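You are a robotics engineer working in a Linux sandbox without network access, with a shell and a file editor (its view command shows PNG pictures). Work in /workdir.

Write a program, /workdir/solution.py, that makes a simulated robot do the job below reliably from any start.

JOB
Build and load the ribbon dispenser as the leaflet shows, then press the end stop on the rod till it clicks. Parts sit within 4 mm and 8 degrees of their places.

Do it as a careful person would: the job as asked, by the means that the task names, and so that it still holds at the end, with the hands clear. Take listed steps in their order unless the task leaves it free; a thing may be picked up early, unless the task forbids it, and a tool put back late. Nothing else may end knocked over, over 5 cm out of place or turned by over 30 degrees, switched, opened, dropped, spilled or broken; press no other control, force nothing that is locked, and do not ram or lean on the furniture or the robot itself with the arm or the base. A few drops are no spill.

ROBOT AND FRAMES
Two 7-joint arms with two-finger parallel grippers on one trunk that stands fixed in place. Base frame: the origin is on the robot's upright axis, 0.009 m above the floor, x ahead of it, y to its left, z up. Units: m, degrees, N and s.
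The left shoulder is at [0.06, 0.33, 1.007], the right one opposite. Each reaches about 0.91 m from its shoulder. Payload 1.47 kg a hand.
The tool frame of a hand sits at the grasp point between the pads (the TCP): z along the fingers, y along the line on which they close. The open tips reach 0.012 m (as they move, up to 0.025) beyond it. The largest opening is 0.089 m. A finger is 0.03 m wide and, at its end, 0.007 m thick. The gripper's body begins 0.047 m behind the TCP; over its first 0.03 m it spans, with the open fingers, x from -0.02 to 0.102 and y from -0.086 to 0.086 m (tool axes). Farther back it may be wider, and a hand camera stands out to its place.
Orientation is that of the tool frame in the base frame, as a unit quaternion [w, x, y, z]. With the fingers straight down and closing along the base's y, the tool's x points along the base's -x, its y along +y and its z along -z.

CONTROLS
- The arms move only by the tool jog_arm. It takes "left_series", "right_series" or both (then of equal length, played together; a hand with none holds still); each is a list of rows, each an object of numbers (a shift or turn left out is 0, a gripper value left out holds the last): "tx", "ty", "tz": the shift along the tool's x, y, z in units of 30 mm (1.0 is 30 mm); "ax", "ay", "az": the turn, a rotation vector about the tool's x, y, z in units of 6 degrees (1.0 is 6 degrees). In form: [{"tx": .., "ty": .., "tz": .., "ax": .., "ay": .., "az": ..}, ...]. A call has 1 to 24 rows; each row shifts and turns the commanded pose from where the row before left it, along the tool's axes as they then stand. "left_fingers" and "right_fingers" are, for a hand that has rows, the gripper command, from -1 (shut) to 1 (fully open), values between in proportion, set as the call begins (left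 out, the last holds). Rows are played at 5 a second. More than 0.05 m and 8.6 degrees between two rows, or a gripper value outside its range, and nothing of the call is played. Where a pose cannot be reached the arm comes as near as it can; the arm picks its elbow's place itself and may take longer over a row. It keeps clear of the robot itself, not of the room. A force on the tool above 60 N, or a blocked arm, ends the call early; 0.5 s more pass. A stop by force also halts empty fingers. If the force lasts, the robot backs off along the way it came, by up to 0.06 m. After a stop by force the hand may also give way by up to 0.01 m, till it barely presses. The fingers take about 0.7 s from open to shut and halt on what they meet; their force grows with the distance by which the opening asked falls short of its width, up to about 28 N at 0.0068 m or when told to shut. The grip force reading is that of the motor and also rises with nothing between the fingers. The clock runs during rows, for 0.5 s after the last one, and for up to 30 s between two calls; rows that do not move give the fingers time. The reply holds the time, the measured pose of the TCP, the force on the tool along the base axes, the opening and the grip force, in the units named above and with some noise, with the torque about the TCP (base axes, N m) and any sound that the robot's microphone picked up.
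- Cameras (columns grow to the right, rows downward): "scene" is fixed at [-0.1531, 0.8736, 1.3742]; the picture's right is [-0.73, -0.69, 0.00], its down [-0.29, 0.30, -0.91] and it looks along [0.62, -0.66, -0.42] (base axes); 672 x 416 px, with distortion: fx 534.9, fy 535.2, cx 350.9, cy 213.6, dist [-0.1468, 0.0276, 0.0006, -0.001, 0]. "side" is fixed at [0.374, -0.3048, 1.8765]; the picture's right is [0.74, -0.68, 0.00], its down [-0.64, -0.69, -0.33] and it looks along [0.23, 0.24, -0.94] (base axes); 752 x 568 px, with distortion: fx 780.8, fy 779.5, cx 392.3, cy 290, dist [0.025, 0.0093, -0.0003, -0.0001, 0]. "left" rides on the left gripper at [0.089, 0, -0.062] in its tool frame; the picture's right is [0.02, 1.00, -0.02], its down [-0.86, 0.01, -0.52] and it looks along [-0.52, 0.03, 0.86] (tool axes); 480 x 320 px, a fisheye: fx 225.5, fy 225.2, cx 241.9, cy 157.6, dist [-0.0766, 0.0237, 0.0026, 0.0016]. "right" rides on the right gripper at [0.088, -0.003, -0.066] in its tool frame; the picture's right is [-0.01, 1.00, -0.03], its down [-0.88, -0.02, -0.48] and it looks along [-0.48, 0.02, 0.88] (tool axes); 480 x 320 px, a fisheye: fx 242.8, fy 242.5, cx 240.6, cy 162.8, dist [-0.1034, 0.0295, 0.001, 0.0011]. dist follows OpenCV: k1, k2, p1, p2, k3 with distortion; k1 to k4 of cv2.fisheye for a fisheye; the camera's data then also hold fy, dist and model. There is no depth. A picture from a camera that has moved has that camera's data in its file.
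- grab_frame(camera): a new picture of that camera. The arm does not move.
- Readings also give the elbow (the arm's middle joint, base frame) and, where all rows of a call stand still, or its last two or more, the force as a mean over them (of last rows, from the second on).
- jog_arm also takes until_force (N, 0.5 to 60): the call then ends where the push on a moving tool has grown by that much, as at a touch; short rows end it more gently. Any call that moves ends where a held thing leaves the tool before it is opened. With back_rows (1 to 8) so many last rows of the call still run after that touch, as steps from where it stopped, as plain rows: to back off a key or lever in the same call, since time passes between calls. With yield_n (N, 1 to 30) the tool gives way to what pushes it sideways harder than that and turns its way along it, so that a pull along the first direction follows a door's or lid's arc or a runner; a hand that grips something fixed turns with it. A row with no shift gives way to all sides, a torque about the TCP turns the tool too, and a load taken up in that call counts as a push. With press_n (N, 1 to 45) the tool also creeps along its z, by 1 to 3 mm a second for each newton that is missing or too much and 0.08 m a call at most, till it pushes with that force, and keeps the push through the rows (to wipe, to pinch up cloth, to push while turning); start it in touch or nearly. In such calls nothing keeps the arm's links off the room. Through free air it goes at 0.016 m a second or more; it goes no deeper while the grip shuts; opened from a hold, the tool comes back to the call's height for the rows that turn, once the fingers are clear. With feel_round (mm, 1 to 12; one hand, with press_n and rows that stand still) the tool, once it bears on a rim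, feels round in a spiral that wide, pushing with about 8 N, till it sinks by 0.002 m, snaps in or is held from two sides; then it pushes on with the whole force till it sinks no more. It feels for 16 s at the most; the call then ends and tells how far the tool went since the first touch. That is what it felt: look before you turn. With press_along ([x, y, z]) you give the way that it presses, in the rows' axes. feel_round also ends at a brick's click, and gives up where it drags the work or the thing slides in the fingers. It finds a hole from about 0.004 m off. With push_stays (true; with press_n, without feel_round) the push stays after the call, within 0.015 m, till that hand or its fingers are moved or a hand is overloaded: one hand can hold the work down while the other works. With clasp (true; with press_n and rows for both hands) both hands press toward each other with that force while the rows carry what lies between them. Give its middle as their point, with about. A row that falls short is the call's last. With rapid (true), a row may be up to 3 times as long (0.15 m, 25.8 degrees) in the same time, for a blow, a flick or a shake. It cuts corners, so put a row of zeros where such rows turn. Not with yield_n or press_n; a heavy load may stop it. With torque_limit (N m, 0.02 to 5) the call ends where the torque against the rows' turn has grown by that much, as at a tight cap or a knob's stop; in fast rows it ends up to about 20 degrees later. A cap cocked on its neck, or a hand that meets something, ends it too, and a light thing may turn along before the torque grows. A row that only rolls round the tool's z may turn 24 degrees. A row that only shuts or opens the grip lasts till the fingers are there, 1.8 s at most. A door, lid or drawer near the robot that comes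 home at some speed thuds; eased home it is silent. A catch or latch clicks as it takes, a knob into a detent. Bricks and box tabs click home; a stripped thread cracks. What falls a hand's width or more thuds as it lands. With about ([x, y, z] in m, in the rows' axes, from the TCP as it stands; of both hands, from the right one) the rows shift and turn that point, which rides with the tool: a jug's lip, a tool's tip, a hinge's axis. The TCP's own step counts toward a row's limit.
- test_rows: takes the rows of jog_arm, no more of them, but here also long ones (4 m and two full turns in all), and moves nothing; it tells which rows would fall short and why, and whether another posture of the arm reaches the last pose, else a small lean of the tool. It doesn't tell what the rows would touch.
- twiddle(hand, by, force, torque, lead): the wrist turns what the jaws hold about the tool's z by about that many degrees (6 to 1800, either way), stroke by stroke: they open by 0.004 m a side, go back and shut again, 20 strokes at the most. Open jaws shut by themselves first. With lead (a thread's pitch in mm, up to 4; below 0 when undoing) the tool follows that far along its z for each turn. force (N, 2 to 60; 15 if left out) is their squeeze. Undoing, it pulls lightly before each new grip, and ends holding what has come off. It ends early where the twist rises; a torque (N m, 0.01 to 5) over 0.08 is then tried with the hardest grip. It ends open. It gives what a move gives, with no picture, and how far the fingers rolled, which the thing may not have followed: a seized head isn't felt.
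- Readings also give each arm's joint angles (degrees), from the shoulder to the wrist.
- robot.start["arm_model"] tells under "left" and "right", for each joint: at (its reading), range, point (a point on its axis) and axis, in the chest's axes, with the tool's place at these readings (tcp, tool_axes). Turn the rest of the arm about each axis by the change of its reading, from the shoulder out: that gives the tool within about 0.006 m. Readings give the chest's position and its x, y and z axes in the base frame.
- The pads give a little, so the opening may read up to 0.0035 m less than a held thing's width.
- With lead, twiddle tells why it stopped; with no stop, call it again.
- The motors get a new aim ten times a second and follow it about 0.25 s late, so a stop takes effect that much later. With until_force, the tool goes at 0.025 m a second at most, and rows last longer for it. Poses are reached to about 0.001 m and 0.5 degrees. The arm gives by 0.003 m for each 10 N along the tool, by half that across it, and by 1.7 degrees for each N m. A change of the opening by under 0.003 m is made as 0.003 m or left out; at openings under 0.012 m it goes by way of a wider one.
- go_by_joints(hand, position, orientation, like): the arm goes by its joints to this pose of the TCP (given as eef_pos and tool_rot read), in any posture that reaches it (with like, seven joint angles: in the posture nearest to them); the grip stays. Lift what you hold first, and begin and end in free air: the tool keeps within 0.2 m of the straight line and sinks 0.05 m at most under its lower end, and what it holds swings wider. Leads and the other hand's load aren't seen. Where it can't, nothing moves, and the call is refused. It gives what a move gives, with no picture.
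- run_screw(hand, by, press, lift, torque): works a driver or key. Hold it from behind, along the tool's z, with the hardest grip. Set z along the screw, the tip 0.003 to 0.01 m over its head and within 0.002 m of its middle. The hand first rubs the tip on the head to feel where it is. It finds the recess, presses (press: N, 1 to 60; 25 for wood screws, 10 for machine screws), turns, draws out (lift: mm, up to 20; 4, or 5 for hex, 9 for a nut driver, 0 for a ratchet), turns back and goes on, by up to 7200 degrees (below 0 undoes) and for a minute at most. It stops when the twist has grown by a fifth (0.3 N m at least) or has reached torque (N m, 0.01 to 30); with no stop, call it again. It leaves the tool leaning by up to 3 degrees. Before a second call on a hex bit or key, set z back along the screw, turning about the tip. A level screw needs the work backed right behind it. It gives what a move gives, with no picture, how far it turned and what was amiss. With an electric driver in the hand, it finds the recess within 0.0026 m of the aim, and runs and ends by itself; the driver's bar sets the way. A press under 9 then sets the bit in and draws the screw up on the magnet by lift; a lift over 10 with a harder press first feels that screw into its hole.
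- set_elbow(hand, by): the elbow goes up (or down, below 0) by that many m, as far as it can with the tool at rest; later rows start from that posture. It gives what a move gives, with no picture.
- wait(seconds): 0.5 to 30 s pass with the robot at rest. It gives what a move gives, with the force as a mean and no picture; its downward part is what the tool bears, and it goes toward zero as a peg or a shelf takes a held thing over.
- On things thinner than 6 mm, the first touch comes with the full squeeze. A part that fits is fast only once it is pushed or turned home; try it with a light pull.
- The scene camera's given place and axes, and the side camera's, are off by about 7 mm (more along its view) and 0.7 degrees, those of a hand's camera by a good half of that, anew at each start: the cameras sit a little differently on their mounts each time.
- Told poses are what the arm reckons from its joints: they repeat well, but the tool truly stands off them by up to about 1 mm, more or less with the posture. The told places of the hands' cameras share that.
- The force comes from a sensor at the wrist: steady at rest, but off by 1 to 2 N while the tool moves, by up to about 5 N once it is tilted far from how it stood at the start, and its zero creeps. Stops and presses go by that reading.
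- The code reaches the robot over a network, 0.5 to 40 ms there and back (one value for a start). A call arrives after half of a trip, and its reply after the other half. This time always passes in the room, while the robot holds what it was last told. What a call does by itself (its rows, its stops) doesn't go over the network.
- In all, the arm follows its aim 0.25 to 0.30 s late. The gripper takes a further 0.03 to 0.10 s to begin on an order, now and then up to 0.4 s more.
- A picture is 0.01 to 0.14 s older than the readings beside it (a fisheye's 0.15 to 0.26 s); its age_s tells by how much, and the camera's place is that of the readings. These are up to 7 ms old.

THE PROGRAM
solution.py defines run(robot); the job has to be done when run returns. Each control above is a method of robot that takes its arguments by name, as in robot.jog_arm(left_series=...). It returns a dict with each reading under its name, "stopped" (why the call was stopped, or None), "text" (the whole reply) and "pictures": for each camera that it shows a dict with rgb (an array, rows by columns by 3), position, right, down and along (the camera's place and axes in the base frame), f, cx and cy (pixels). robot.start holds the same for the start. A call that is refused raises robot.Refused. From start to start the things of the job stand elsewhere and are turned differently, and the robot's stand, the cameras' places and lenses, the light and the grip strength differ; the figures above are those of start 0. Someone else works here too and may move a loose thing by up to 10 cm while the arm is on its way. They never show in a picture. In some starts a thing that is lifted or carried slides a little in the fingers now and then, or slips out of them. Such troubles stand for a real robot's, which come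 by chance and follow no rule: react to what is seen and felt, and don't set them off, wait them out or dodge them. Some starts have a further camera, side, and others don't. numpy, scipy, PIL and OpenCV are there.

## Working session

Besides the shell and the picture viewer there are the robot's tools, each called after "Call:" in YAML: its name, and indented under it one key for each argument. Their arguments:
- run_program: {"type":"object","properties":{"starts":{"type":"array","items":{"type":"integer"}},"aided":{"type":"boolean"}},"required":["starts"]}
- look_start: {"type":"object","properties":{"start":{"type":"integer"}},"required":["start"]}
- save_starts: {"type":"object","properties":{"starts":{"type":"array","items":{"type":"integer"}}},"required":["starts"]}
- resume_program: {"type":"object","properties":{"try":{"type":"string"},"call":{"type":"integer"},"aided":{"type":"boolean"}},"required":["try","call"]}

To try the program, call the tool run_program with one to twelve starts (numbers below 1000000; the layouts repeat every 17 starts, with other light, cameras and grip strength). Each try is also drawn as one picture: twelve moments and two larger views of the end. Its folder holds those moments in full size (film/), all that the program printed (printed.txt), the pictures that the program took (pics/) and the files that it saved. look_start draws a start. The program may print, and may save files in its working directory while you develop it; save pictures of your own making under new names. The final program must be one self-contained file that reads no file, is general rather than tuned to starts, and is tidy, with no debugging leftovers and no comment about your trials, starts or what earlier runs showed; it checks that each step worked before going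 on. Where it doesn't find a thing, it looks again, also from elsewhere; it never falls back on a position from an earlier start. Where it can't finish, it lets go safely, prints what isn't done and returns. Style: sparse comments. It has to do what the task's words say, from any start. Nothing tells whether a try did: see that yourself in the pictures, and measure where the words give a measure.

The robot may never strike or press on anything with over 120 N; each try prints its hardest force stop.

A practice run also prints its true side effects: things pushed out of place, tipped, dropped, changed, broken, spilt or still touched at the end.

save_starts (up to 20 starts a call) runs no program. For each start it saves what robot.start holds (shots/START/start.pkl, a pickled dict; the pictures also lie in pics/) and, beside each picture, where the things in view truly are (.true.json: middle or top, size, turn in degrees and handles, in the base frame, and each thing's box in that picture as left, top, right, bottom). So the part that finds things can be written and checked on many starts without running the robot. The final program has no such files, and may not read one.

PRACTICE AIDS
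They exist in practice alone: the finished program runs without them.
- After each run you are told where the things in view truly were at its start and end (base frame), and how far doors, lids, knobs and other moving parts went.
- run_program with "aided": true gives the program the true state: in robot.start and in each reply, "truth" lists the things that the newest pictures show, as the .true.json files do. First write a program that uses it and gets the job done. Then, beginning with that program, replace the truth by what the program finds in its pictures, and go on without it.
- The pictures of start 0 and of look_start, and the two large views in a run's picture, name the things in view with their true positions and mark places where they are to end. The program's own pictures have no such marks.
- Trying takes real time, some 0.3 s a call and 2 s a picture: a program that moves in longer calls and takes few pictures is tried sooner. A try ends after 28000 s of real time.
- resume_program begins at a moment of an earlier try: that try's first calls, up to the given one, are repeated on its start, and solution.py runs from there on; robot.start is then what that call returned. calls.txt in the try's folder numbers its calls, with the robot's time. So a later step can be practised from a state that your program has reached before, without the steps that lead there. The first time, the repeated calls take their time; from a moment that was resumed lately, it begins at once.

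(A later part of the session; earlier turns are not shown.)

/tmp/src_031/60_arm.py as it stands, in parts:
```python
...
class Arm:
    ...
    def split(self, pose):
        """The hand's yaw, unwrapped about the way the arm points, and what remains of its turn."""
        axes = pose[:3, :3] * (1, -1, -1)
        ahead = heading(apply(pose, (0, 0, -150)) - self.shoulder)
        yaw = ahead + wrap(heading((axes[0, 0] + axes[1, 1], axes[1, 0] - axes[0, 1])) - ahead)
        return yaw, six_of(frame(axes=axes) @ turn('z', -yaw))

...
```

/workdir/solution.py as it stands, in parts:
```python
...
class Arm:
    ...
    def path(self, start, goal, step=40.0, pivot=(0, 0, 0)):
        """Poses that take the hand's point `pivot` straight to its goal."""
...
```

```bash
cd /workdir; sed -n 1410,2143p solution.py
```

```text
             (660, 480, 40, 15, 350))


class Hands:
    """Moves the arms about the scene, keeps the scene up to date, and takes and sets down parts."""

    def __init__(self, link):
        self.link, self.scene, self.planner = link, None, None

    def travel(self, arm, goal, opening=OPEN):
        """Take an empty hand to a pose, over the top of everything."""
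        table = self.scene.table
        near = norm((goal - arm.aim)[:3, 3]) < 130 and norm(six_of(inv(goal) @ arm.aim)[3:]) < 20
        start, end = (arm.raised(pose, table + (100 if near else 160)) for pose in (arm.aim, goal))
        self.make_room(arm, [*arm.path(start, end, 100), goal])
        if start[2, 3] > arm.aim[2, 3]:
            arm.move(shift(z=min(LIFT, (start - arm.aim)[2, 3])) @ arm.aim)
        if near:
            arm.move(end, opening=opening)
        else:
            if not arm.is_at(start):
                arm.move(start)
            arm.swing(end)
        arm.move(goal, opening=opening)
        self.confirm(arm, goal)

    def confirm(self, arm, goal):
        for _ in range(2):
            if not arm.is_at(goal):
                arm.aim = arm.pose
                arm.move(goal, 25)
        if not arm.is_at(goal):
            arm.aim = arm.pose
            raise Trouble(f'the {arm.name} hand did not get to its pose')

    def go_home(self, arm):
        if not arm.is_at(arm.home):
            if self.scene:
                arm.move(arm.raised(arm.aim, self.scene.table + 160))
            arm.swing(arm.home)

    def make_room(self, arm, poses, gap=15):
        if arm.other.held is None and min(arm.gap(pose, arm.other.aim) for pose in poses) < gap:
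            self.go_home(arm.other)

    def look(self, arm, target, bearing, slant, distance, later=()):
        """A list with a picture of the target, empty if no such view can be had."""
        pose = arm.viewpoint(target, bearing, slant, distance, self.scene.table + 100,
                             [arm.other.aim, *later] if arm.other.held else later)
        if pose is None:
            return []
        if not arm.is_at(pose):
            with contextlib.suppress(Trouble):
                self.travel(arm, pose)
        return [arm.snap()]

    def nearest_arm(self, point):
        return min((arm for arm in self.link.arms if arm.held is None), key=lambda arm: norm(point - arm.shoulder))

    def look_round(self, point, distance, arm=None):
        arm = arm or self.nearest_arm(point)
        ahead = heading(point - arm.shoulder)
        views = (-65, 28), (0, 15), (65, 28)
        return sum((self.look(arm, point, ahead + bearing, slant, distance) for bearing, slant in views), [])

    def look_over(self):
        """Pictures of the whole table, taken from high above it."""
        shots, arms = [], [arm for arm in self.link.arms if arm.held is None]
        for arm in sorted(arms, key=lambda arm: -arm.side * arm.aim[1, 3]):
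            self.go_home(arm)
        for arm in arms:
            for x, y, bearing, slant, distance in OVERVIEWS:
                target = np.array([x, y * arm.side, 720])
                pose = arm.viewpoint(target, bearing * arm.side, slant, distance, 930, [arm.other.aim])
                if pose is not None:
                    arm.swing(pose)
                    shots.append(arm.snap())
            self.go_home(arm)
        return shots

    def track(self, body, shots, enough=GOOD):
        """Update a body that is about where it was; False if it is not there."""
        others = self.scene.hiding(body.shape)
        match = self.scene.match(body, (1, 2, 2, 3, 1, 1) if body.has_fallen else TRACK[body.shape], shots, others)
        if body.shape is BASE and match.rating < 1.2 * SURE:
            others = [other for other in others if other is not body]
            guesses = [body.at(body.pose @ shift(x, y) @ turn('z', yaw))
                       for x, y, yaw in grid(span(27, 9), span(9, 9), span(5, 5))]
            match = best_of([match] + [self.scene.match(guess, TRACK[BASE], shots, others) for guess in guesses])
        enough = SURE if norm(match.centre - body.centre) > 7 else enough
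        if match.rating > enough:
            self.scene.update(body, match.pose)
        return match.rating > enough

    def find_again(self, body):
        """Look for a thing around its last place, then all over the table."""
        scene, body.lost, body.way_known = self.scene, True, False
        last = np.r_[body.centre[:2], scene.table + 20]
        places = [last, None, last]
        for _ in range(6):
            if not places:
                break
            around = places.pop(0)
            shots = self.look_over() if around is None else self.look_round(around, 250 if places else 210)
            match = self.review(body, shots, around)
            close = around is not None and norm((match.centre - around)[:2]) < 70
            if close and match.rating > (SURE if places else GOOD):
                scene.update(body, match.pose @ turn('z', 180 * (body is scene.base and match.axis @ body.axis < 0)))
                body.lost = False
                return
            if match.rating > 0.8 * GOOD:
                spot = np.r_[match.centre[:2], last[2]]
                places = places[:-1] + [spot] if close else [spot, *places]
        raise Trouble(f'the {body.name} was not found')

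    def review(self, body, shots, around):
        """The best match for a lost thing; its neighbours are brought up to date on the way."""
        scene, layers = self.scene, Layers(shots, around)
        lost = [other for other in scene.bodies if other.lost or other in scene.with_load(body)]
        exempt = [*lost, *scene.fitted, *(arm.held for arm in self.link.arms)]
        near = [other for other in (scene.base, *scene.parts)
                if around is not None and norm(other.centre - around) < 120 and other not in exempt]
        shifted = [other for other in near if not self.track(other, shots) and other is not scene.base]
        for other in list(shifted):
            match = scene.search(other.name, layers, lost + shifted)
            if match.rating > SURE:
                other.pose, other.way_known = match.pose, False
                shifted.remove(other)
        return scene.search(body.name, layers, lost + shifted)

    def take(self, part, make_plan):
        """Look at the part from just above, grip it and lift it; returns the plan followed."""
        for _ in range(4):
            plan, planned = make_plan(), part.pose
            if plan is NO_PLAN:
                self.find_again(part)
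                raise Trouble(f'no way was found to take the {part.name}')
            arm, grip = plan.arm, plan.grip
            self.make_room(arm, [plan.pick], 40)
            self.travel(arm, arm.raised(plan.pick, part.centre[2] + (140 if part.shape in (BASE, ROD) else 90)))
            if not self.track(part, [arm.snap()]):
                self.find_again(part)
            if norm((part.pose - planned)[:3, 3]) < 4 and part.axis @ planned[:3, 0] > 0.98:
                break
        else:
            raise Trouble(f'the {part.name} was not seen clearly')
        pick = self.follow_part(part, planned) @ plan.pick
        up, top = way_out(pick), part.outer(part.shape.corners)[:, 2].max()
        rise = min(LIFT, top + 12 - apply(pick, [(-15, 0, 25), (15, 0, 25)])[:, 2].min())
        arm.move(shift(z=LIFT - rise) @ frame(up * rise) @ pick, opening=grip.opening, rest=3)
        arm.settle(frame(up * rise) @ pick)
        if not arm.move(frame(-up * rise) @ arm.aim, 5, until_force=4) and part.has_fallen and part.shape is DIVIDER:
            arm.move(frame(-up * 5 * (grip.width > 30)) @ arm.aim, 1.5, until_force=3)
        self.planner.misses.append(pick)
        if not arm.is_at(pick, 6):
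            arm.move(frame(up * rise) @ pick, 10)
            part.lost = True
            raise Trouble(f'the fingers met something beside the {part.name}')
        if self.link.reply['stopped']:
            arm.move(arm.aim @ shift(z=tip_reach(grip.opening) - tip_reach(grip.width) - 0.3))
        arm.fingers(0, rest=4)
        for _ in range(2):
            if arm.opening > grip.width + 3:  # the tips caught what the part lies in
                arm.fingers(grip.opening + 2)
                arm.move(frame(up * 1.5) @ arm.aim)
                arm.fingers(0, rest=4)
        hold, found = inv(grip.pose), inv(arm.pose) @ part.pose
        hold[(0, 2), 3] = found[(0, 2), 3]
        arm.held, arm.hold, arm.width = part, hold, grip.width
        self.check_grip(arm)
        if not self.scene.is_threaded(part):
            self.check_grip(arm, arm.move(frame(up * 25) @ arm.aim, 8))
        self.planner.misses.pop()
        return plan

    @staticmethod
    def follow_part(part, planned):
        """The motion from where a part was thought to be to where it is, leaving out a round part's spin."""
        if part.shape in (BASE, DIVIDER):
            return part.pose @ inv(planned)
        return motion(np.r_[part.centre, np.degrees(np.cross(planned[:3, 0], part.axis))]) @ frame(-planned[:3, 3])

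    def check_grip(self, arm, stopped=None):
        self.scene.update(arm.held, arm.pose @ arm.hold)
        if abs(arm.opening - arm.width) > 3:
            raise Trouble(f'the {arm.held.name} is not in the fingers')
        if stopped:
            raise Trouble(f'the hand was stopped: {stopped}')

    def carry(self, arm, goal, above):
        """Bring the held part over its goal, just high enough to clear things should it slide."""
        part, scene, pivot = arm.held, self.scene, arm.hold[:3, 3]
        end, skin = goal @ inv(arm.hold), apply(arm.hold, part.shape.skin * part.scale)
        outline = np.vstack([skin, skin - SLIDE * arm.aim[2, :3], HOUSING, gripper_shape(round(arm.width)).skin])
        routes = []
        for height, first in itertools.product((38, 52, 70, 83, 93, 110), (0, 0.5, 1)):
            a, b = (shift(z=max(least, scene.table + height - apply(pose, skin)[:, 2].min())) @ pose
                    for pose, least in ((arm.aim, 0), (end, above)))
            across = apply(b, pivot) - apply(a, pivot)
            stations = a, frame(across * first) @ a, frame(across * (first - 1)) @ b, b
            way = [pose for leg in zip(stations, stations[1:]) for pose in arm.path(*leg, 22, pivot)]
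            points = np.vstack([apply(pose, outline) for pose in way])
            gap = min(scene.clearance(points, part), self.link.off_page(points).min() - 3)
            routes.append((max(9 - gap, 0) + 10 * sum(arm.solve(pose) is None for pose in way[::2]), a, b, way))
            if routes[-1][0] == 0:
                break
        _, a, b, way = min(routes, key=lambda route: route[0])
        self.make_room(arm, [*way[::2], end])
        self.check_grip(arm, self.link.follow({arm: arm.path(arm.aim, a, 20) + way}))
        self.confirm(arm, b)
        self.check_grip(arm)

    def guide(self, arm, pose, step=10.0, **options):
        """Move the held part to a pose; True if a force stopped it."""
        stopped = arm.move(pose @ inv(arm.hold), step, arm.hold[:3, 3], **options)
        self.check_grip(arm)
        return bool(stopped)

    def release(self, arm, margin=8.0):
        if arm.held:
            self.scene.update(arm.held, arm.pose @ arm.hold)
        arm.held = None
        arm.fingers(arm.opening + margin)
        arm.move(frame(way_out(arm.aim) * 45) @ arm.aim, 12)

    def set_down(self, arm, goal):
        part = arm.held
        self.carry(arm, goal, 20)
        self.guide(arm, shift(z=20) @ goal)
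        self.guide(arm, shift(z=-4) @ goal, 2, until_force=3)
        self.release(arm, 12)
        self.scene.update(part, goal)
        self.check(arm, part)

    def check(self, arm, part):
        """Look at a part that was just let go."""
        base = self.scene.base
        self.travel(arm, arm.raised(arm.aim, self.scene.table + 140))
        shots = [arm.snap()]
        for body in (base, part) if part in self.scene.fitted else [part]:
            if not self.track(body, shots):
                self.find_again(body)

    def watch(self, arm, target, views, later=()):
        """Measure the base, and the part in the fingers, with both cameras; False if the base had moved away."""
        scene, part, base = self.scene, arm.held, self.scene.base
        shots = []
        for bearing, slant, distance in views:
            shots += self.look(arm.other, target, heading(base.axis) + 90 - bearing * arm.other.side, slant, distance,
                               [pose @ inv(arm.hold) for pose in later])
        shots.append(arm.snap())
        self.check_grip(arm)
        match = fit(part, SLIP[part.shape], shots, scene.bodies)
        if match.rating < SURE or part.shape is ROD:
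            angles = span(12, 3) if part.shape is ROD else span(30, 15)
            turned = [arm.pose @ shift(x, 0, 18 + z) @ turn('y', angle) @ shift(z=-18) @ arm.hold
                      for x, z, angle in grid(span(7, 7), (0, 7, 14), angles)]
            others = [body for body in scene.bodies if body is not part]
            slipped = best_of([fit(part.at(pose), SLIP[part.shape], shots, others) for pose in turned])
            match = slipped if slipped.rating > match.rating + 0.04 else match
        expected, part.pose = part.pose, match.pose
        if in_place := self.track(base, shots):
            play = {shot.play: np.repeat((0.5, 0.05), 3) * (1 if shot.camera is arm.camera else 3) for shot in shots}
            moved = base.at(base.pose)
            adjust({moved: TRACK[BASE], part: SLIP[part.shape], **play}, shots, scene.bodies[1:])
            scene.update(base, moved.pose)
        part.pose = self.follow_part(part, expected) @ expected
        arm.hold = inv(arm.pose) @ part.pose
        if not in_place:
            self.find_again(base)
        return in_place

    def is_free(self, arm):
        """Whether the part in the fingers can be carried off."""
        scene, part = self.scene, arm.held
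        if abs(arm.opening - arm.width) > 3:
            return scene.gaps(part.outer(part.shape.skin), part).min() > 4
        return part not in scene.fitted and not scene.is_threaded(part)

    def let_go(self):
        """Put down what the hands hold, on the bare table if possible, and raise them."""
        self.link.call('wait', seconds=1.0)
        for arm in self.link.arms:
            arm.aim = arm.aim if arm.is_at(arm.aim) else arm.pose
        for arm in sorted(self.link.arms, key=lambda arm: arm.held is not None):
            part, planner = arm.held, self.planner
            if part and arm.opening > 3 and self.is_free(arm):
                arm.width = arm.opening
                grip = Grip(0, inv(arm.hold), arm.width, min(arm.width + 12, OPEN))
                goals = [(3 - 3 * pose[2, 2], pose)
                         for spot in planner.free_spots(part) for pose in planner.stages(part, spot)]
                _, goal = planner.best_goal(arm, part, grip, arm.aim, goals, LIMIT)
< truncated lines 293-442 >
...f.planner.fitting(part, scene.seat(along), None).cost, 20) + norm(scene.offset(part, 0)) / 100

        loose = [part for part in scene.named('divider') if not any(scene.is_seated(part, slot) for slot in SLOTS)]
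        arm, likeness = self.fetch(min(loose, key=effort), along)
        for lean in (15, -15, 15, -15):
            seat = scene.seat(along) @ likeness
            self.carry(arm, seat, 35)
            seen = self.watch(arm, seat[:3, 3] + UP * 20, [(65, 55, 240)], [seat])
            if seen and self.slot_in(arm, scene.seat(along), likeness, lean):
                return self.leave(arm, along)
        raise Trouble('the divider did not go into its slot')

    def slot_in(self, arm, seat, likeness, lean):
        """Feel for the room between the side walls, draw the leaning divider into the slot, right it and push."""
        foot, way = DIVIDER_FOOT * self.scene.scale, np.sign(lean)

        def pose(x, y, height, lean=0):
            return seat @ shift(x * way, y, foot + height) @ turn('y', lean) @ shift(z=-foot) @ likeness

        def height():
            return apply(inv(seat), arm.held.outer((0, 0, DIVIDER_FOOT)))[2] - foot

        def touch(y):
            self.guide(arm, pose(-3.5, y, 23, lean))
            self.guide(arm, pose(-3.5, y, 11, lean), 1, until_force=2.5)
            return height()

        self.guide(arm, pose(-2, 4, height()))
        self.guide(arm, pose(-2, 4, 28), until_force=4)
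        wall = touch(4)
        for y in (0, 1.5, -1.5, -3, 3, -0.7, 0.7):
            self.guide(arm, shift(z=4) @ arm.held.pose)
            if (level := touch(y)) < wall - 1.9:
                for x, sink, leaning in ((0, 2, lean), (4.5, 2.2, lean), (4.5, 4, 0)):
                    self.guide(arm, pose(x, y, level - sink, leaning), 1.5)
                self.guide(arm, pose(4.5, y, level - 20), 3, until_force=8)
                break
        if height() < wall - 16.5:
            return True
        self.guide(arm, shift(z=35 - height()) @ arm.held.pose, 5)
        return False

    def load_reel(self, reel, along):
        scene = self.scene
        arm, likeness = self.fetch(reel, along)
        for _ in range(3):
            seat = scene.seat(along) @ likeness
            self.carry(arm, seat, 48)
            if not self.watch(arm, seat[:3, 3] + UP * 25, [(65, 55, 240)], [seat]):
                continue
            seat = scene.seat(along) @ likeness
            arm.settle(shift(z=48) @ seat @ inv(arm.hold))
            if not self.guide(arm, shift(z=10) @ seat, until_force=4):
                self.guide(arm, seat, 2, until_force=3)
            if scene.offset(reel, along)[2] < 10:
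                arm.move(shift(z=1) @ arm.aim)
                arm.fingers(arm.opening + 5)
                arm.fingers(0)  # centres the reel once it has sunk into its cradle
                return self.leave(arm, along, 5)
            self.guide(arm, shift(z=50) @ seat)
        raise Trouble(f'the {reel.name} reel did not go into its bay')

    def centre_reel(self, reel, along):
        """Pinch a reel by its top, each finger midway to the next reel, and slide it to the middle of its bay."""
        scene, arm, seat = self.scene, self.nearest_arm(reel.centre), self.scene.seat(along)
        pose = min((seat @ shift(z=7) @ grip.pose for grip in fitting_grips(reel)),
                   key=lambda pose: arm.strain(pose, shift(z=LIFT) @ pose) + 3 * pose[2, 2])
        self.make_room(arm, [pose], 40)
        self.travel(arm, shift(z=LIFT) @ pose)
        self.check(arm, scene.base)
        pose, aside = scene.seat(along) @ inv(seat) @ pose, scene.offset(reel, along)[0] * scene.base.axis
        self.travel(arm, shift(z=LIFT) @ pose, PITCH * scene.scale - 7)
        for share in (0.5, 0.15, 0.85):
            arm.settle(frame(aside * share + UP * 20) @ pose)
            arm.move(shift(z=-20) @ arm.aim, 3, until_force=3)
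            if arm.is_at(frame(aside * share) @ pose):
                arm.fingers(0)
                arm.move(frame(-aside * share) @ arm.aim, 2)
                break
        self.release(arm, 5)
        reel.pose = scene.seat(along)
        self.check(arm, reel)

    def inspect(self):
        """Look the whole dispenser over with both cameras, and centre reels that have wandered."""
        scene, base, shots = self.scene, self.scene.base, []
        for arm in self.link.arms:
            shots += self.look(arm, scene.seat(-30 * arm.side)[:3, 3], heading(base.axis) + 90 - 35 * arm.side, 35, 220)
        if not any(self.track(base, [shot]) for shot in shots):
            self.find_again(base)
        for shot in shots:
            seen = scene.match(base, TRACK[BASE], [shot], scene.bodies)
            shot.play.pose = inv(shot.pose) @ base.pose @ inv(seen.pose) @ shot.pose
        adjust({base: (0,) * 6, **{shot.play: np.repeat((2, 0.4), 3) for shot in shots}}, shots, scene.bodies)
        for part in scene.fitted:
            for along in {DIVIDER: SLOTS, REEL: BAYS}.get(part.shape, ()):
                if scene.is_seated(part, along):
                    part.pose = scene.seat(along)
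        for part in scene.fitted:
            if not self.track(part, shots, 0.8 * GOOD):
                self.find_again(part)
        for reel, along in self.reels[::-1]:
            if scene.is_seated(reel, along) and abs(scene.offset(reel, along)[0]) > 2.7:
                self.centre_reel(reel, along)

    def stand_by(self, choices, opening, gap):
        """Stand each hand `gap` outward of the easiest of its poses at an end of the base; returns those poses."""
        poses, standing = {}, {}
        for arm, options in choices.items():
            outward = frame(self.scene.base.axis * -arm.side * gap)
            poses[arm] = min(options, key=lambda pose: self.planner.price(arm, outward @ pose, None, opening))
            standing[arm] = outward @ poses[arm]
            self.travel(arm, shift(z=LIFT) @ standing[arm], opening)
            arm.fingers(opening)
        for arm, pose in standing.items():
            self.confirm(arm, shift(z=LIFT) @ pose)
            if arm.move(pose, 10, until_force=5):
                raise Trouble(f'the {arm.name} hand met something beside the base')
        return poses

    def back_up(self, arm, poses, opening, gap):
        """Set a hand against an end of the dispenser; returns a function that notes how far both gave way to a push."""
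        base, backing = self.scene.base, self.stand_by({arm: poses}, opening, gap)[arm]
        arm.move(backing, 3, until_force=3)
        lead = base.centre - arm.pose[:3, 3] + base.axis * (base.axis @ (arm.pose - backing)[:3, 3])

        def note_give():
            arm.aim = arm.pose if self.link.reply['stopped'] else arm.aim
            self.scene.update(base, frame((arm.pose[:3, 3] + lead - base.centre) * (1, 1, 0)) @ base.pose)
            self.check_grip(arm.other)

        return note_give

    def line_up(self, arm, start):
        """Bring the held part onto the rod's line."""
        if norm(self.scene.offset(arm.held, 0)[1:]) > 8 and not self.scene.is_threaded(arm.held):
            self.carry(arm, start, 30)
        self.guide(arm, start, until_force=4)

    def thread_rod(self, rod, stop):
        scene, (left, right) = self.scene, self.link.arms
        if abs(scene.offset(stop, 0)[1]) < 35:
            plan = self.pick_up(stop, scene.seat(STOP_SEAT), [left], self.planner.relay)
            self.set_down(plan.arm, plan.goal)
        _, likeness = self.fetch(rod, ROD_SEAT, [right])
        for feelers in FEELERS:
            if not scene.is_threaded(rod):
                self.line_up(right, scene.seat(ROD_START) @ likeness)
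                if not self.watch(right, scene.seat(BASE_END + 10)[:3, 3], [(30, 10, 200), (-5, 65, 200)]):
                    continue
            if self.push_through(rod, likeness, feelers):
                return self.leave(right, ROD_SEAT)
        raise Trouble('the rod did not go through the holes')

    def push_through(self, rod, likeness, feelers):
        """Slide the rod home while the left hand backs the base; draw it out again if it jams."""
        scene, (left, right) = self.scene, self.link.arms
        asides, slants, short = list(feelers), list(feelers * 0.4), np.inf

        def pose(along):
            line = scene.seat(BASE_END) @ motion(np.r_[0, asides[0], 0, slants[0]])
            return line @ shift((along - BASE_END) * scene.scale) @ likeness

        wall = scene.seat(-BASE_END) @ shift(-14.5)
        backings = [wall @ turn('x', roll) @ hand(180) @ shift(z=-15) for roll in (0, 10, 20)]
        note_give = self.back_up(left, backings, 28, 8)
        while asides and slants and short > 6:
            start = min(scene.offset(rod, 0)[0] / scene.scale + 8, ROD_START)
            right.settle(pose(start) @ inv(right.hold))
            if not self.guide(right, pose(start - 18), 2, until_force=3.5):
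                self.guide(right, pose(ROD_SEAT - 4), until_force=6)
            note_give()
            short = scene.offset(rod, ROD_SEAT)[0]
            (asides if short > 195 * scene.scale else slants).pop(0)
        if short > 6:
            self.guide(right, scene.seat(ROD_START) @ likeness)
        left.move(frame(scene.base.axis * -25) @ left.aim, 10)
        left.move(shift(z=LIFT) @ left.aim)
        return short <= 6

    def press_poses(self, arm, along):
        """Poses in which the back of the shut fingers lies across the rod's line."""
        place = self.scene.seat(along) @ shift(-FINGER_BACK * arm.side)
        return [place @ hand(90, tilt) @ shift(z=-8) for tilt in (10, 20, 30)]

    def fit_stop(self, stop):
        scene, left = self.scene, self.link.left
        _, likeness = self.fetch(stop, STOP_SEAT, [left])
        self.link.sounds.clear()
        for feelers in FEELERS:
            start = scene.seat(STOP_SEAT - 25)
            self.line_up(left, start @ likeness)
            if self.watch(left, start[:3, 3], [(35, 60, 200)]) and self.slide_on(stop, likeness, feelers):
                return self.leave(left, STOP_SEAT)
        stop.way_known = False
        raise Trouble('the end stop did not go onto the rod')

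    def slide_on(self, stop, likeness, feelers):
        """Push the end stop over the rod's tip while the right hand backs the knob."""
        scene, (left, right) = self.scene, self.link.arms
        note_give = self.back_up(right, self.press_poses(right, ROD_SEAT + KNOB_END), 0, 18)
        for y, z in feelers:
            left.settle(scene.seat(STOP_SEAT - 18) @ shift(0, y, z - 0.7) @ likeness @ inv(left.hold))
            left.move(frame(scene.base.axis * 30) @ left.aim, 3, until_force=7)
            note_give()
            short = -scene.offset(stop, STOP_SEAT)[0]
            if short <= 6.5:
                break
            self.guide(left, scene.seat(STOP_SEAT - 25) @ likeness, 3)
        right.move(frame(scene.base.axis * 15) @ right.aim, 3)
        return short <= 6.5

    def press(self):
        """Squeeze the end stop and the knob between the backs of both hands till the stop clicks."""
        link, axis = self.link, self.scene.base.axis
        ends = {link.left: STOP_SEAT - STOP_END, link.right: ROD_SEAT + KNOB_END}
        poses = self.stand_by({arm: self.press_poses(arm, along) for arm, along in ends.items()}, 0, 18)
        standing = {arm: arm.aim for arm in link.arms}
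        for _ in range(24):
            stopped = link.follow({arm: [frame(axis * arm.side * step) @ arm.aim for step in (1.5, 3)]
                                   for arm in link.arms})
            force = min(-arm.side * arm.read('contact_force') @ axis for arm in link.arms)
            overrun = sum(arm.side * (arm.pose - poses[arm])[:3, 3] @ axis for arm in link.arms)
            self.clicked = any(word in sound for sound in link.sounds for word in ('snap', 'click'))
            if self.clicked or stopped or force > 45 or overrun > 12:
                break
        link.follow({arm: [frame((standing[arm] - arm.aim)[:3, 3] * share) @ arm.aim for share in np.arange(1, 21) / 20]
                     for arm in link.arms})
        link.follow({arm: [shift(z=LIFT * share) @ arm.aim for share in np.arange(1, 6) / 5] for arm in link.arms})
        if not self.clicked:
            raise Trouble('the end stop did not click')

    def loading_steps(self):
        scene = self.scene
        for number, along in enumerate(SLOTS, 1):
            if not any(scene.is_seated(part, along) for part in scene.named('divider')):
                yield f'fitting divider {number}', self.fit_divider, along
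        for reel, along in self.reels:
            if not scene.is_seated(reel, along):
                yield f'loading the {reel.name} reel', self.load_reel, reel, along

    def closing_steps(self):
        scene = self.scene
        rod, stop = scene.named('rod')[0], scene.named('stop')[0]
        if not scene.is_seated(stop, STOP_SEAT):
            if not scene.is_seated(rod, ROD_SEAT):
                yield 'threading the rod', self.thread_rod, rod, stop
            yield 'putting on the end stop', self.fit_stop, stop

    def remaining(self):
        """The steps that are still to be done, in their order: title, method and arguments."""
        if not self.order:
            yield 'the whole job', self.survey
            return
        scene = self.scene
        for body in scene.bodies:
            if body.lost:
                yield f'finding the {body.name}', self.find_again, body
        if not self.clicked and norm(six_of(inv(self.site) @ scene.base.pose)) > 20:
            yield 'setting the base', self.place_base
        if not self.clicked and not any(map(scene.is_threaded, scene.parts)):
            yield from self.loading_steps()
        if not self.inspected:
            yield 'checking the dispenser', self.inspect
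        if not self.clicked:
            yield from self.closing_steps()
            yield 'pressing the end stop home', self.press

    def run(self):
        attempts, trouble = collections.Counter(), None
        while (step := next(self.remaining(), None)) and attempts[step[0]] < ATTEMPTS:
            title, method, *arguments = step
            attempts[title] += 1
            self.inspected = False
            try:
                method(*arguments)
                if method == self.inspect:
                    self.inspected, attempts[title] = True, 0
            except FAULTS as error:
                trouble = error
                with contextlib.suppress(*FAULTS):
                    self.let_go()
        for arm in self.link.arms:
            with contextlib.suppress(Trouble):
                self.go_home(arm)
        if step:
            print(f'Not done: {", ".join(title for title, *_ in self.remaining())}. Last trouble: {trouble}.')
        elif amiss := [title for title, *_ in (*self.loading_steps(), *self.closing_steps())]:
            print(f'Not done well enough: {", ".join(amiss)}.')


def run(robot):
    Job(robot).run()
```

```bash
cd /workdir; cat dev/rec.py; cat dev/sum.sh; sed -n 1,28p solution.py; sed -n 985,1160p solution.py
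```

```text
import pickle, time, traceback
np.set_printoptions(precision=1, suppress=True, linewidth=250, legacy='1.25')
_log = open('log.txt', 'w'); REC = None
def log(*a):
    print(REC.n if REC else '', *a, file=_log, flush=True)
    if REC and a[0] in ('==', ' take'): REC.tag = str(a[1])[:12]
    if REC and a[0] == '==' and REC.job.order:
        j = REC.job; sc = j.scene
        REC.marks[REC.n] = dict(B=[(b.name, b.pose, b.scale) for b in sc.bodies], flags=[(b.way_known, b.lost) for b in sc.bodies], title=a[1], front=sc.front, state=(j.site, j.clicked), order=j.order, page=j.link.page,
            table=sc.table, room=np.minimum(sc.dbg, 255).astype(np.uint8), arms=[(a.camera.pose, a.camera.white, a.camera.wood, a.aim) for a in j.link.arms])
def true_err(b):
    key = {'base': 'dispenser base', 'rod': 'dispenser rod', 'stop': 'end stop', 'divider': 'divider'}.get(b.name, b.name + ' ribbon reel')
    c = b.outer({'base': (0, 0, 27.9), 'divider': (0, 0, -6.45), 'rod': (2, 0, 0), 'stop': (-1.2, 0, 0)}.get(b.name, (0, 0, 0)))
    for s in REC.shots[::-1][:25]:
        T = [c - np.array(t['centre']) * 1000 for t in s['truth'] or [] if t['name'] == key]
        if T and (b.name != 'divider' or min(map(norm, T)) < 12): return min(T, key=norm)
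class Rec:
    def __init__(s, robot):
        s.robot, s.start, s.Refused, s.shots, s.last, s.tag, s.n = robot, robot.start, robot.Refused, [], robot.start, '', 0; s.marks = {}
    def __getattr__(s, name):
        def call(**a):
            r = getattr(s.robot, name)(**a)
            s.n += 1
            if name == 'grab_frame':
                d = dict(r['pictures'][a['camera']]); d.update(cam=a['camera'], tag=s.tag, truth=r.get('truth'), call=s.n,
                    read={k: v for k, v in s.last.items() if k not in ('pictures', 'text', 'truth')})
                sc = s.job.scene
                d['belief'] = [(b.name, b.pose, b.scale) for b in sc.bodies] if sc else []
                d['cams'] = {a.name: (a.camera.pose, a.camera.white, a.camera.wood) for a in s.job.link.arms}
                s.shots.append(d)
            else:
                s.last = r
                x = [k for k in r if 'reach' in k or 'approached' in k]
                if r.get('heard'): x.append(r['heard'])
                if r['stopped'] and 'as much as was asked' not in r['stopped']: x.append(r['stopped'])
                if x: log('  !', name, x)
            return r
        return call
def run(robot):
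    global REC
    REC = Rec(robot); t = time.time()
    try:
        REC.job = Job(REC)
        if 'MARK' in globals(): restore(REC.job)
        REC.job.run()
    except Exception:
        log(traceback.format_exc()); print('CRASH')
    finally:
        log('END', REC.job.clicked, 'robot', round(REC.last['time']), 'real', round(time.time() - t), 'cpu', round(time.process_time())); pickle.dump(REC.shots, open('shots.pkl', 'wb')); pickle.dump(REC.marks, open('marks.pkl', 'wb'))
def restore(j):
    import base64, zlib
    m = pickle.loads(zlib.decompress(base64.b64decode(MARK))); sc = j.scene = Scene.__new__(Scene); REC.n = m['n']
    B = [Body(SHAPES[n] if n else TRAYS[k - 1], p, s, n) for k, (n, p, s) in enumerate(m['B'])]
    sc.base, sc.trays, sc.parts, sc.table, sc.scale, sc.dbg = B[0], B[1:3], B[3:], m['table'], B[0].scale, m['room'].astype(np.float32)
    sc.front, sc.page = m['front'], m['page']; j.site, j.clicked = m['state']; j.inspected = 'check' not in m['title']
    for b, f in zip(B, m['flags']): b.way_known, b.lost = f
    L = Layers([]); sc.room = lambda p: sample(sc.dbg, L.cells(p)[None])[0]
    j.order, j.link.page, j.planner = m['order'], m['page'], Planner(j.link, sc)
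    for a, x in zip(j.link.arms, m['arms']): a.camera.pose, a.camera.white, a.camera.wood, a.aim = x
# sum.sh RUNPREFIX: one-line-per-event summary
for d in /workdir/runs/$1_*; do echo "## $(basename $d) $(tail -1 $d/log.txt)"; grep -E "TROUBLE|LOST" $d/log.txt | sed 's/array//g; s/  */ /g; s/TROUBLE the//; s/ is not in the fingers/ gone/' | grep -v LOST | cut -c1-60 | tr '\n' ';' | cut -c1-${W:-420}; echo; done
"""Build and load the ribbon dispenser that the leaflet shows.

Lengths are in mm, angles in degrees, and poses are 4 x 4 matrices in the base frame.
"""
import collections
import contextlib
import functools
import itertools

import cv2
import numpy as np
from scipy import fft
from scipy.optimize import least_squares, linear_sum_assignment
from scipy.spatial.transform import Rotation

inv, norm = np.linalg.inv, np.linalg.norm
UP = np.array([0.0, 0.0, 1.0])


class Trouble(Exception):
    """A step did not work."""


FAULTS = Trouble, ArithmeticError, LookupError, TypeError, ValueError, cv2.error


# ---------------------------------------------------------------- geometry


def turns(axis, angles):
    return Rotation.from_rotvec(np.outer(angles, np.eye(3)['xyz'.index(axis)])).as_matrix()


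class Link:
    """The robot's controls and its latest readings."""

    def __init__(self, robot):
        self.robot, self.reply, self.sounds, self.page = robot, robot.start, [], None
        self.arms = self.left, self.right = Arm(self, 'left', 1), Arm(self, 'right', -1)
        self.left.other, self.right.other = self.right, self.left

    def call(self, control, **arguments):
        try:
            self.reply = getattr(self.robot, control)(**arguments)
        except self.robot.Refused as refusal:
            raise Trouble(f'{control} was refused: {refusal}') from refusal
        if self.reply.get('heard'):
            self.sounds.append(str(self.reply['heard']))
        return self.reply['stopped']

    def off_page(self, points):
        """How far points are from the leaflet."""
        if self.page is None:
            return np.full(len(points), np.inf)
        x, y, z = apply(inv(self.page), points).T
        return np.max([abs(x) - 270, y - 330, z], axis=0)

    def follow(self, paths, opening=None, **options):
        """Lead hands along lists of poses; returns why they stopped early, if they did."""
        for start in range(0, len(next(iter(paths.values()))), 24):
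            legs = {arm: [arm.aim, *path[start:start + 24]] for arm, path in paths.items()}
            for arm, leg in legs.items():
                rows = [six_of(inv(a) @ b) / (30, 30, 30, 6, 6, 6) for a, b in zip(leg, leg[1:])]
                options[arm.name + '_series'] = [dict(zip('tx ty tz ax ay az'.split(), row.tolist())) for row in rows]
                if opening is not None:
                    options[arm.name + '_fingers'] = float(np.clip(2 * opening / OPEN - 1, -1, 1))
            stopped = self.call('jog_arm', **options)
            for arm, leg in legs.items():
                arm.aim = arm.halted_at(leg[0], leg[-1]) if stopped else leg[-1]
            if stopped:
                return stopped
        return None


class Arm:
    def __init__(self, link, name, side):
        self.link, self.name, self.side = link, name, side
        self.shoulder = np.array([60.0, 330 * side, 1007])
        self.home = shift(500, 470 * side, 980) @ hand(0, 30)
        self.camera, self.aim = Camera(), self.pose
        self.other = self.held = self.hold = self.width = None

    def read(self, key):
        return np.asarray(self.link.reply[f'{self.name}_{key}'], float)

    @property
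    def pose(self):
        return frame(self.read('eef_pos') * 1000, Rotation.from_quat(np.roll(self.read('tool_rot'), -1)).as_matrix())

    @property
    def opening(self):
        return float(self.read('gripper_width')) * 1000

    def split(self, pose):
        """The hand's yaw, unwrapped about the way the arm points, and what remains of its turn."""
        axes = pose[:3, :3] * (1, -1, -1)
        ahead = heading(apply(pose, (0, 0, -150)) - self.shoulder)
        yaw = ahead + wrap(heading((axes[0, 0] + axes[1, 1], axes[1, 0] - axes[0, 1])) - ahead)
        return yaw, six_of(frame(axes=axes) @ turn('z', -yaw))

    def solve(self, pose):
        """Joint angles with the elbow up, their strain, and the places of wrist and elbow; or None."""
        q7 = np.radians(span(165, 3.0))
        palm = pose[:3, :3] @ turns('z', -q7 - np.pi)
        wrist = pose[:3, 3] - palm @ WRIST - self.shoulder
        upper, fore = norm(UPPER_ARM), norm(FOREARM)
        stretch = ((wrist ** 2).sum(1) - upper ** 2 - fore ** 2) / (2 * upper * fore)
        if stretch.min() > 0.97:
            return None
        q4 = np.arccos(np.clip(stretch, -1, 1)) + np.arctan2(*UPPER_ARM[::2]) - np.arctan2(*FOREARM[::2])
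        bent, seen = turns('y', -q4) @ UPPER_ARM + FOREARM, np.einsum('nji,nj->ni', palm, wrist)
        sine = -seen[:, 1] / bent[:, 0]
        q5 = np.arcsin(np.clip(sine, -1, 1))
        q6 = np.arctan2(np.cos(q5) * bent[:, 0], bent[:, 2]) - np.arctan2(seen[:, 0], seen[:, 2])
        top = palm @ turns('y', -q6) @ turns('z', -q5) @ turns('y', -q4)
        q1, q3 = np.arctan2(top[:, 1, 2], top[:, 0, 2]), np.arctan2(top[:, 2, 1], -top[:, 2, 0])
        joints = wrap(np.degrees(np.c_[q1, np.arccos(top[:, 2, 2].clip(-1, 1)), q3, q4, q5, q6, q7]))
        joints[:, ::2] *= -self.side
        flipped = abs(joints[:, 2]) > 100
        joints[flipped, :3] = wrap(joints[flipped, :3] * (1, -1, 1) + (180, 0, 180))
        strain = (top[:, 2, 1] ** 2 + 0.3 * q5 ** 2 + 5 * np.maximum(stretch - 0.6, 0) ** 2
                  + 3 * np.maximum(abs(q7) - 2.3, 0) ** 2)
        strain[(stretch > 0.97) | (abs(sine) > 0.97) | (joints[:, 5] < -85) | (abs(joints[:, 1]) > 90)] = np.inf
        k = np.argmin(strain)
        if np.isinf(strain[k]):
            return None
        return joints[k], strain[k], self.shoulder + wrist[k], self.shoulder + top[k] @ UPPER_ARM

    def strain(self, *poses):
        total = 0.0
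        for pose in poses:
            solution = self.solve(pose)
            if solution is None or (self.link.off_page(apply(pose, HAND_BALLS[:, :3])) < HAND_BALLS[:, 3]).any():
                return np.inf
            total += solution[1]
        return total

    def balls(self, pose):
        balls = np.c_[apply(pose, HAND_BALLS[:, :3]), HAND_BALLS[:, 3]]
        solution = self.solve(pose)
        return balls if solution is None else np.r_[balls, np.c_[np.linspace(*solution[2:], 5), np.full(5, 70)]]

    def gap(self, pose, other_pose):
        mine, theirs = self.balls(pose)[:, None], self.other.balls(other_pose)
        return (norm(mine[..., :3] - theirs[:, :3], axis=2) - mine[..., 3] - theirs[:, 3]).min()

    def path(self, start, goal, step=40.0, pivot=(0, 0, 0)):
        """Poses that take the hand's point `pivot` straight to its goal."""
        (yaw0, lean0), (yaw1, lean1) = self.split(start), self.split(goal)
        a, b = apply(start, pivot), apply(goal, pivot)
        angle = abs(yaw1 - yaw0) + norm(lean1 - lean0)
        count = 1 + int(max((norm(b - a) + np.radians(angle) * norm(pivot)) / step, angle / 8))
        return [frame(a + (b - a) * t) @ motion(lean0 + (lean1 - lean0) * t) @ turn('z', yaw0 + (yaw1 - yaw0) * t)
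                @ turn('x', 180) @ frame(np.negative(pivot)) for t in np.arange(1, count + 1) / count]

    def halted_at(self, start, goal):
        way = unit(goal[:3, 3] - start[:3, 3])
        on_line = frame(start[:3, 3] + way * (way @ (self.pose - start)[:3, 3]), goal)
        return on_line if self.is_at(on_line) else self.pose

    def is_at(self, pose, within=3.0):
        error = six_of(inv(pose) @ self.pose)
        return norm(error[:3]) < within and norm(error[3:]) < within / 2

    def move(self, goal, step=40.0, pivot=(0, 0, 0), rest=0, **options):
        return self.link.follow({self: self.path(self.aim, goal, step, pivot) + [goal] * rest}, **options)

    def settle(self, goal):
        """Move through free air and take out what the joints' friction leaves over."""
        self.move(goal, 20, rest=1)
        for _ in range(2):
            if norm((self.pose - goal)[:3, 3]) > 0.5 and self.is_at(goal):
                self.move(frame(0.8 * (goal - self.pose)[:3, 3]) @ self.aim, rest=1)

    def swing(self, goal):
        """Go by the joints into an easy posture, or in a straight line where that is refused."""
        solution, quaternion = self.solve(goal), np.roll(Rotation.from_matrix(goal[:3, :3]).as_quat(), 1)
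        posture = {'like': solution[0].tolist()} if solution else {}
        try:
            self.link.call('go_by_joints', hand=self.name, position=(goal[:3, 3] / 1000).tolist(),
                           orientation=quaternion.tolist(), **posture)
        except Trouble:
            self.move(goal)
        self.aim = goal if self.is_at(goal) else self.pose

    def raised(self, pose, height):
        """The pose at that height or above, drawn in toward the shoulder as far as the reach demands."""
        pose = shift(z=max(0.0, height - pose[2, 3])) @ pose
        inward = unit((self.shoulder - pose[:3, 3]) * (1, 1, 0))
        return next((frame(inward * k) @ pose for k in range(0, 100, 15) if self.solve(frame(inward * k) @ pose)), pose)

    def fingers(self, opening, rest=3):
        self.link.follow({self: [self.aim] * rest}, opening)
        return self.opening

    def snap(self):
        self.link.call('wait', seconds=0.6)
        picture = self.link.robot.grab_frame(camera=self.name)['pictures'][self.name]
        return Shot(picture, self.camera, [Body(gripper_shape(round(arm.opening)), arm.pose) for arm in self.link.arms])

    def viewpoint(self, target, bearing, slant, distance, floor, other_poses=()):
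        """A pose from which the camera looks toward `bearing`, `slant` off the vertical, at the target."""
        choices = []
        for swerve, lean, back in itertools.product(span(60, 15), span(30, 10), (0, 30, 60, 100)):
```

```bash
cd /workdir; cmp solution.py /tmp/final_v2.py && echo same; cat > /tmp/seq.py <<'E'
import json, glob, sys, os, numpy as np
for d in sorted(glob.glob('/workdir/runs/%s*' % sys.argv[1])):
    fs = [f for f in sorted(glob.glob(d + '/pics/*.json')) if not os.path.basename(f).startswith('000')]
    print(os.path.basename(d), len(fs), ''.join(os.path.basename(f)[4].upper() + (' ' if k % 10 == 9 else '') for k, f in enumerate(fs)))
E
python /tmp/seq.py 032; sed -n 1700,1855p solution.py
```

```text
same
032_start102 94 LLLLLRRRRR LLLLLRRRRR LLLLRLRRRL RRRLRRRLRR RLRRLRLLLR LLLRLLLRLL LRLLLRLLLR RRRRLLRLLR RLRLRLLLLL LRLR
032_start103 89 LLLLLRRRRR LLLLLRRRRR RLLLRLRRRL RRRLRRRLRR RLRRLRLLLL RLLLRLLLRL LLRLLLRLLL RRRRRLLRRL RLRLLLRLR
032_start104 94 LLLLLRRRRR LLLLLRRRRR LLLLRLRRRL RRRLRRRRRR RLRRRLRRLR LLLRLLLRLL LRLLLRLLLR LLLRLLRRRR LLRRLRLRLL LRLR
032_start105 115 LLLLLRRRRR LLLLLRRRRR LLLLRLRRRL RRRLRRRLRR RLRRLRLLLR LLLRLLLRLL LRLLLRLLLR RRRRRRRRLL RRLRLRLRLR LRLLLLLLRL LRRLRLRLRL LLRLR
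032_start106 98 LLLLLRRRRR LLLLLRRRRR LRRRRLRRRL RRRLRRRLRR RLRRLRLLLR LLLRLLLRLL LRLLLRLLLR RLLRRLRRRR LRLLLLLLRL LRLLLRLR
032_start107 101 LLLLLRRRRR LLLLLRRRRR LLLLRLRRRL RRRLRRRRRL RRRLRRLRLL LRLLLRLLLL RLLLRLLLRL LLRRLLRRLR LLRRLRRLRR RRLLLLLLRL R
032_start108 87 LLLLLRRRRR LLLLLRRRRR LLLLRLRRRL RRRLRRRLRR RLRRLRLLLL RLLLRLLLRL LLRLLLRLLL RRLLRRLRRL RLLLRLR
032_start109 92 LLLLLRRRRR LLLLLRRRRR LLLLRLRLRR RLRRRLRRRL RRRLRRLRLL LLLRLLLRLL LRLLLRLLLR LLLRRRRRLL RRLRLRLLLR LR
032_start110 86 LLLLLRRRRR LLLLLRRRRR RRRRRLRRRL RRRLRRRLRR RLRRLRLLLR LLLRLLLRLL LRLLLRLLLR RLLRRLRRLR LLLRLR
032_start111 91 LLLLLRRRRR LLLLLRRRRR RRRRRLRRRL RRRLRRRLRR RLRRLRLLRL RRLRLLRLRR RLRRRLRRLR RLLRLLRRLR RRRLRLLLRL R
032_start112 95 LLLLLRRRRR LLLLLRRRRR LLLLLRLLLL LLLRLLLRLL LRLLLRLLLR LLLRLLLLRL LLRLLLRLLL RLLLRLLRLL RRLRLLRLRL LLRLR
032_start113 90 LLLLLRRRRR LLLLLRRRRR RRRRRLRRRL RRRLRRRLRR RLRRLRLLLR LLLRLLLLRL LLRLLLRLLL RRRRRRLLRR LRLRLLLRLR 
                         for spot in planner.free_spots(part) for pose in planner.stages(part, spot)]
                _, goal = planner.best_goal(arm, part, grip, arm.aim, goals, LIMIT)
                if goal is not None:
                    with contextlib.suppress(*FAULTS):
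                        self.set_down(arm, goal)
            if arm.held:
                part.lost = True
                if arm.opening > 3:
                    arm.move(shift(z=-120) @ arm.aim, 5, until_force=3)
            if arm.held or self.scene and arm.aim[2, 3] < self.scene.table + 90:
                self.release(arm)


# ---------------------------------------------------------------- the job

ATTEMPTS = 9
ROD_START = BASE_END - ROD_TIP + 8
FINGER_BACK = 16.5
FEELERS = [np.r_[[(0, 0)], arc(radius, 0, 0, phase, phase + 240)[::8]]
           for radius, phase in ((2, 270), (2, 90), (3.4, 0), (3.4, 60))]


class Job(Hands):
    def __init__(self, robot):
        super().__init__(Link(robot))
        self.order, self.site, self.inspected, self.clicked = [], np.eye(4), False, False

    @property
    def reels(self):
        return [(self.scene.named(colour)[0], along) for colour, along in zip(self.order, BAYS)]

    def survey(self):
        """Find the table, the leaflet and the parts, first from afar and then from close by."""
        shots, close = self.look_over(), []
        self.map_scene(shots)
        first = self.nearest_arm(self.scene.trays[0].centre)
        for tray, arm in zip(self.scene.trays, (first, first.other)):
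            close.append(self.look_round(tray.centre + UP * 20, 240, arm))
            shots += close[-1] + self.look_at_leaflet(arm, (30, 15), (130, -15))
        self.map_scene(shots)
        self.scene.learn_colours(shots)
        order = self.read_leaflet(shots)
        self.count_parts([Layers(views, tray.centre) for views, tray in zip(close, self.scene.trays)], Layers(shots))
        self.order = order

    def map_scene(self, shots):
        scene = Scene(calibrate(shots, [arm.camera for arm in self.link.arms]), shots)
        self.scene, self.planner, self.link.page = scene, Planner(self.link, scene), scene.page

    def look_at_leaflet(self, arm, *views):
        return [shot for along, bearing in views
                for shot in self.look(arm, apply(self.link.page, (along, 120, 0)), bearing, 50, 270)]

    def read_leaflet(self, shots):
        order, sure = read_order(self.link.page, shots)
        for arm in self.link.arms:
            if not sure:
                order, sure = read_order(self.link.page, self.look_at_leaflet(arm, (0, 0), (80, 0), (160, 0)))
        if not sure:
            raise Trouble('the leaflet could not be read')
        return order

    def count_parts(self, trays, everywhere):
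        scene = self.scene
        for name in (*HUES, *['divider'] * len(SLOTS), 'rod', 'stop'):
            part = scene.search(name, trays[name not in HUES])
            if part.rating < GOOD:
                part = best_of([part, scene.search(name, everywhere)])
            part.lost = part.rating < GOOD
            scene.parts.append(part)

    def find_way_round(self, body, faces, distance, measure, threshold):
        """Turn a thing's frame so that its mark is on the first of two opposite faces."""
        def outward(face):
            return unit((body.outer(face) - body.centre) * (1, 1, 0))

        views = sorted(itertools.product(faces, self.link.arms),
                       key=lambda view: norm(body.centre + 150 * outward(view[0]) - view[1].shoulder))
        for slant, (face, arm) in itertools.product((50, 65), views):
            shots = self.look(arm, body.outer(face), heading(-outward(face)), slant, distance)
            if shots and not self.track(body, shots):
                self.find_again(body)
                continue
            darker = measure(body, face, shots, [other for other in self.scene.bodies if other is not body])
            if darker is not None and abs(darker / threshold - 1) > 0.35:
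                body.pose = body.pose @ turn('z', 180 * ((darker > threshold) != (face == faces[0])))
                body.way_known = True
                return
        raise Trouble(f'it was not seen which way round the {body.name} lies')

    def place_base(self):
        """Stand the base, label to the front, where both arms reach it well."""
        base, planner = self.scene.base, self.planner

        def good_places():
            if not base.way_known:
                self.find_way_round(base, [(0, -35.5, 19), (0, 35.5, 19)], 220, label_contrast, 0.11)
            places = planner.base_places()[:12]
            if not places:
                raise Trouble('no place was found for the base')
            return places

        def make_plan():
            places = good_places()
            swing = wrap(heading(places[0][1][:3, 0]) - heading(base.axis))
            plans = (planner.plan(base, [(cost, pose @ turn('z', short)) for cost, pose in places], fitting_grips(base))
                     for short in (0, -swing / 2, 180 - swing / 2))
            return next((plan for plan in plans if plan is not NO_PLAN), NO_PLAN)

        enough = planner.work_strain(good_places()[0][1]) + (4 if self.scene.fitted else 1)
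        if base.axis[1] < 0 and planner.work_strain(base.pose) < enough:
            self.site = base.pose
        else:
            plan = self.take(base, make_plan)
            self.set_down(plan.arm, plan.goal)
            base.way_known = False

    def pick_up(self, part, seat, arms, choose):
        def make_plan():
            if part.shape is STOP and not (part.way_known or part.has_fallen):
                self.find_way_round(part, [(STOP_END, 0, 0), (-STOP_END, 0, 0)], 190, hole_contrast, 0.33)
            return choose(part, seat, arms)

        return self.take(part, make_plan)

    def fetch(self, part, along, arms=None):
        """Get a part into a hand that can fit it, by way of the table where need be."""
        for _ in range(4):
            seat = self.scene.seat(along)
            plan = self.pick_up(part, seat, arms, self.planner.next_move)
            if norm((plan.goal - seat)[:3, 3]) < 1:
                return plan.arm, inv(seat) @ plan.goal
            self.set_down(plan.arm, plan.goal)
        raise Trouble(f'the {part.name} could not be brought within reach')

    def leave(self, arm, along, margin=8.0):
        """Let go of a part at its seat and see that it stays there."""
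        scene, part = self.scene, arm.held
        self.release(arm, margin)
        if part.shape is not STOP:
            part.pose = scene.seat(along)
        self.check(arm, part)
        if not scene.is_seated(part, along):
            raise Trouble(f'the {part.name} did not stay in its place')

    def fit_divider(self, along):
        scene = self.scene

        def effort(part):
            if scene.base.distance(part.outer(DIVIDER.skin)).min() < 30 and part.centre[2] > scene.table + 35:
                return 0.0
            return min(self.planner.fitting(part, scene.seat(along), None).cost, 20) + norm(scene.offset(part, 0)) / 100

        loose = [part for part in scene.named('divider') if not any(scene.is_seated(part, slot) for slot in SLOTS)]
        arm, likeness = self.fetch(min(loose, key=effort), along)
        for lean in (15, -15, 15, -15):
```

```bash
cd /workdir; cat > /tmp/cs.py <<'E'
import glob, sys, os, cv2, numpy as np
out, cols, scale = sys.argv[1], int(sys.argv[2]), float(sys.argv[3])
tiles = []
for spec in sys.argv[4:]:
    run, rng = spec.split(':')
    d = glob.glob('/workdir/runs/*_start' + run)[-1]
    fs = [f for f in sorted(glob.glob(d + '/pics/*.png')) if not os.path.basename(f).startswith('000')]
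    for part in rng.split(','):
        a, b = (part.split('-') * 2)[:2]
        for k in range(int(a), min(int(b), len(fs)) + 1):
            im = cv2.resize(cv2.imread(fs[k - 1]), None, fx=scale, fy=scale, interpolation=cv2.INTER_AREA)
            cv2.putText(im, '%s:%d%s' % (run, k, os.path.basename(fs[k - 1])[4].upper()), (2, 13), 0, .45, (0, 255, 255), 1)
            tiles.append(im)
while len(tiles) % cols: tiles.append(tiles[0] * 0)
cv2.imwrite(out, np.vstack([np.hstack(tiles[i:i + cols]) for i in range(0, len(tiles), cols)]))
E
python /tmp/cs.py v/c105.png 6 0.6 105:69-115
```

```text
(no output)
```

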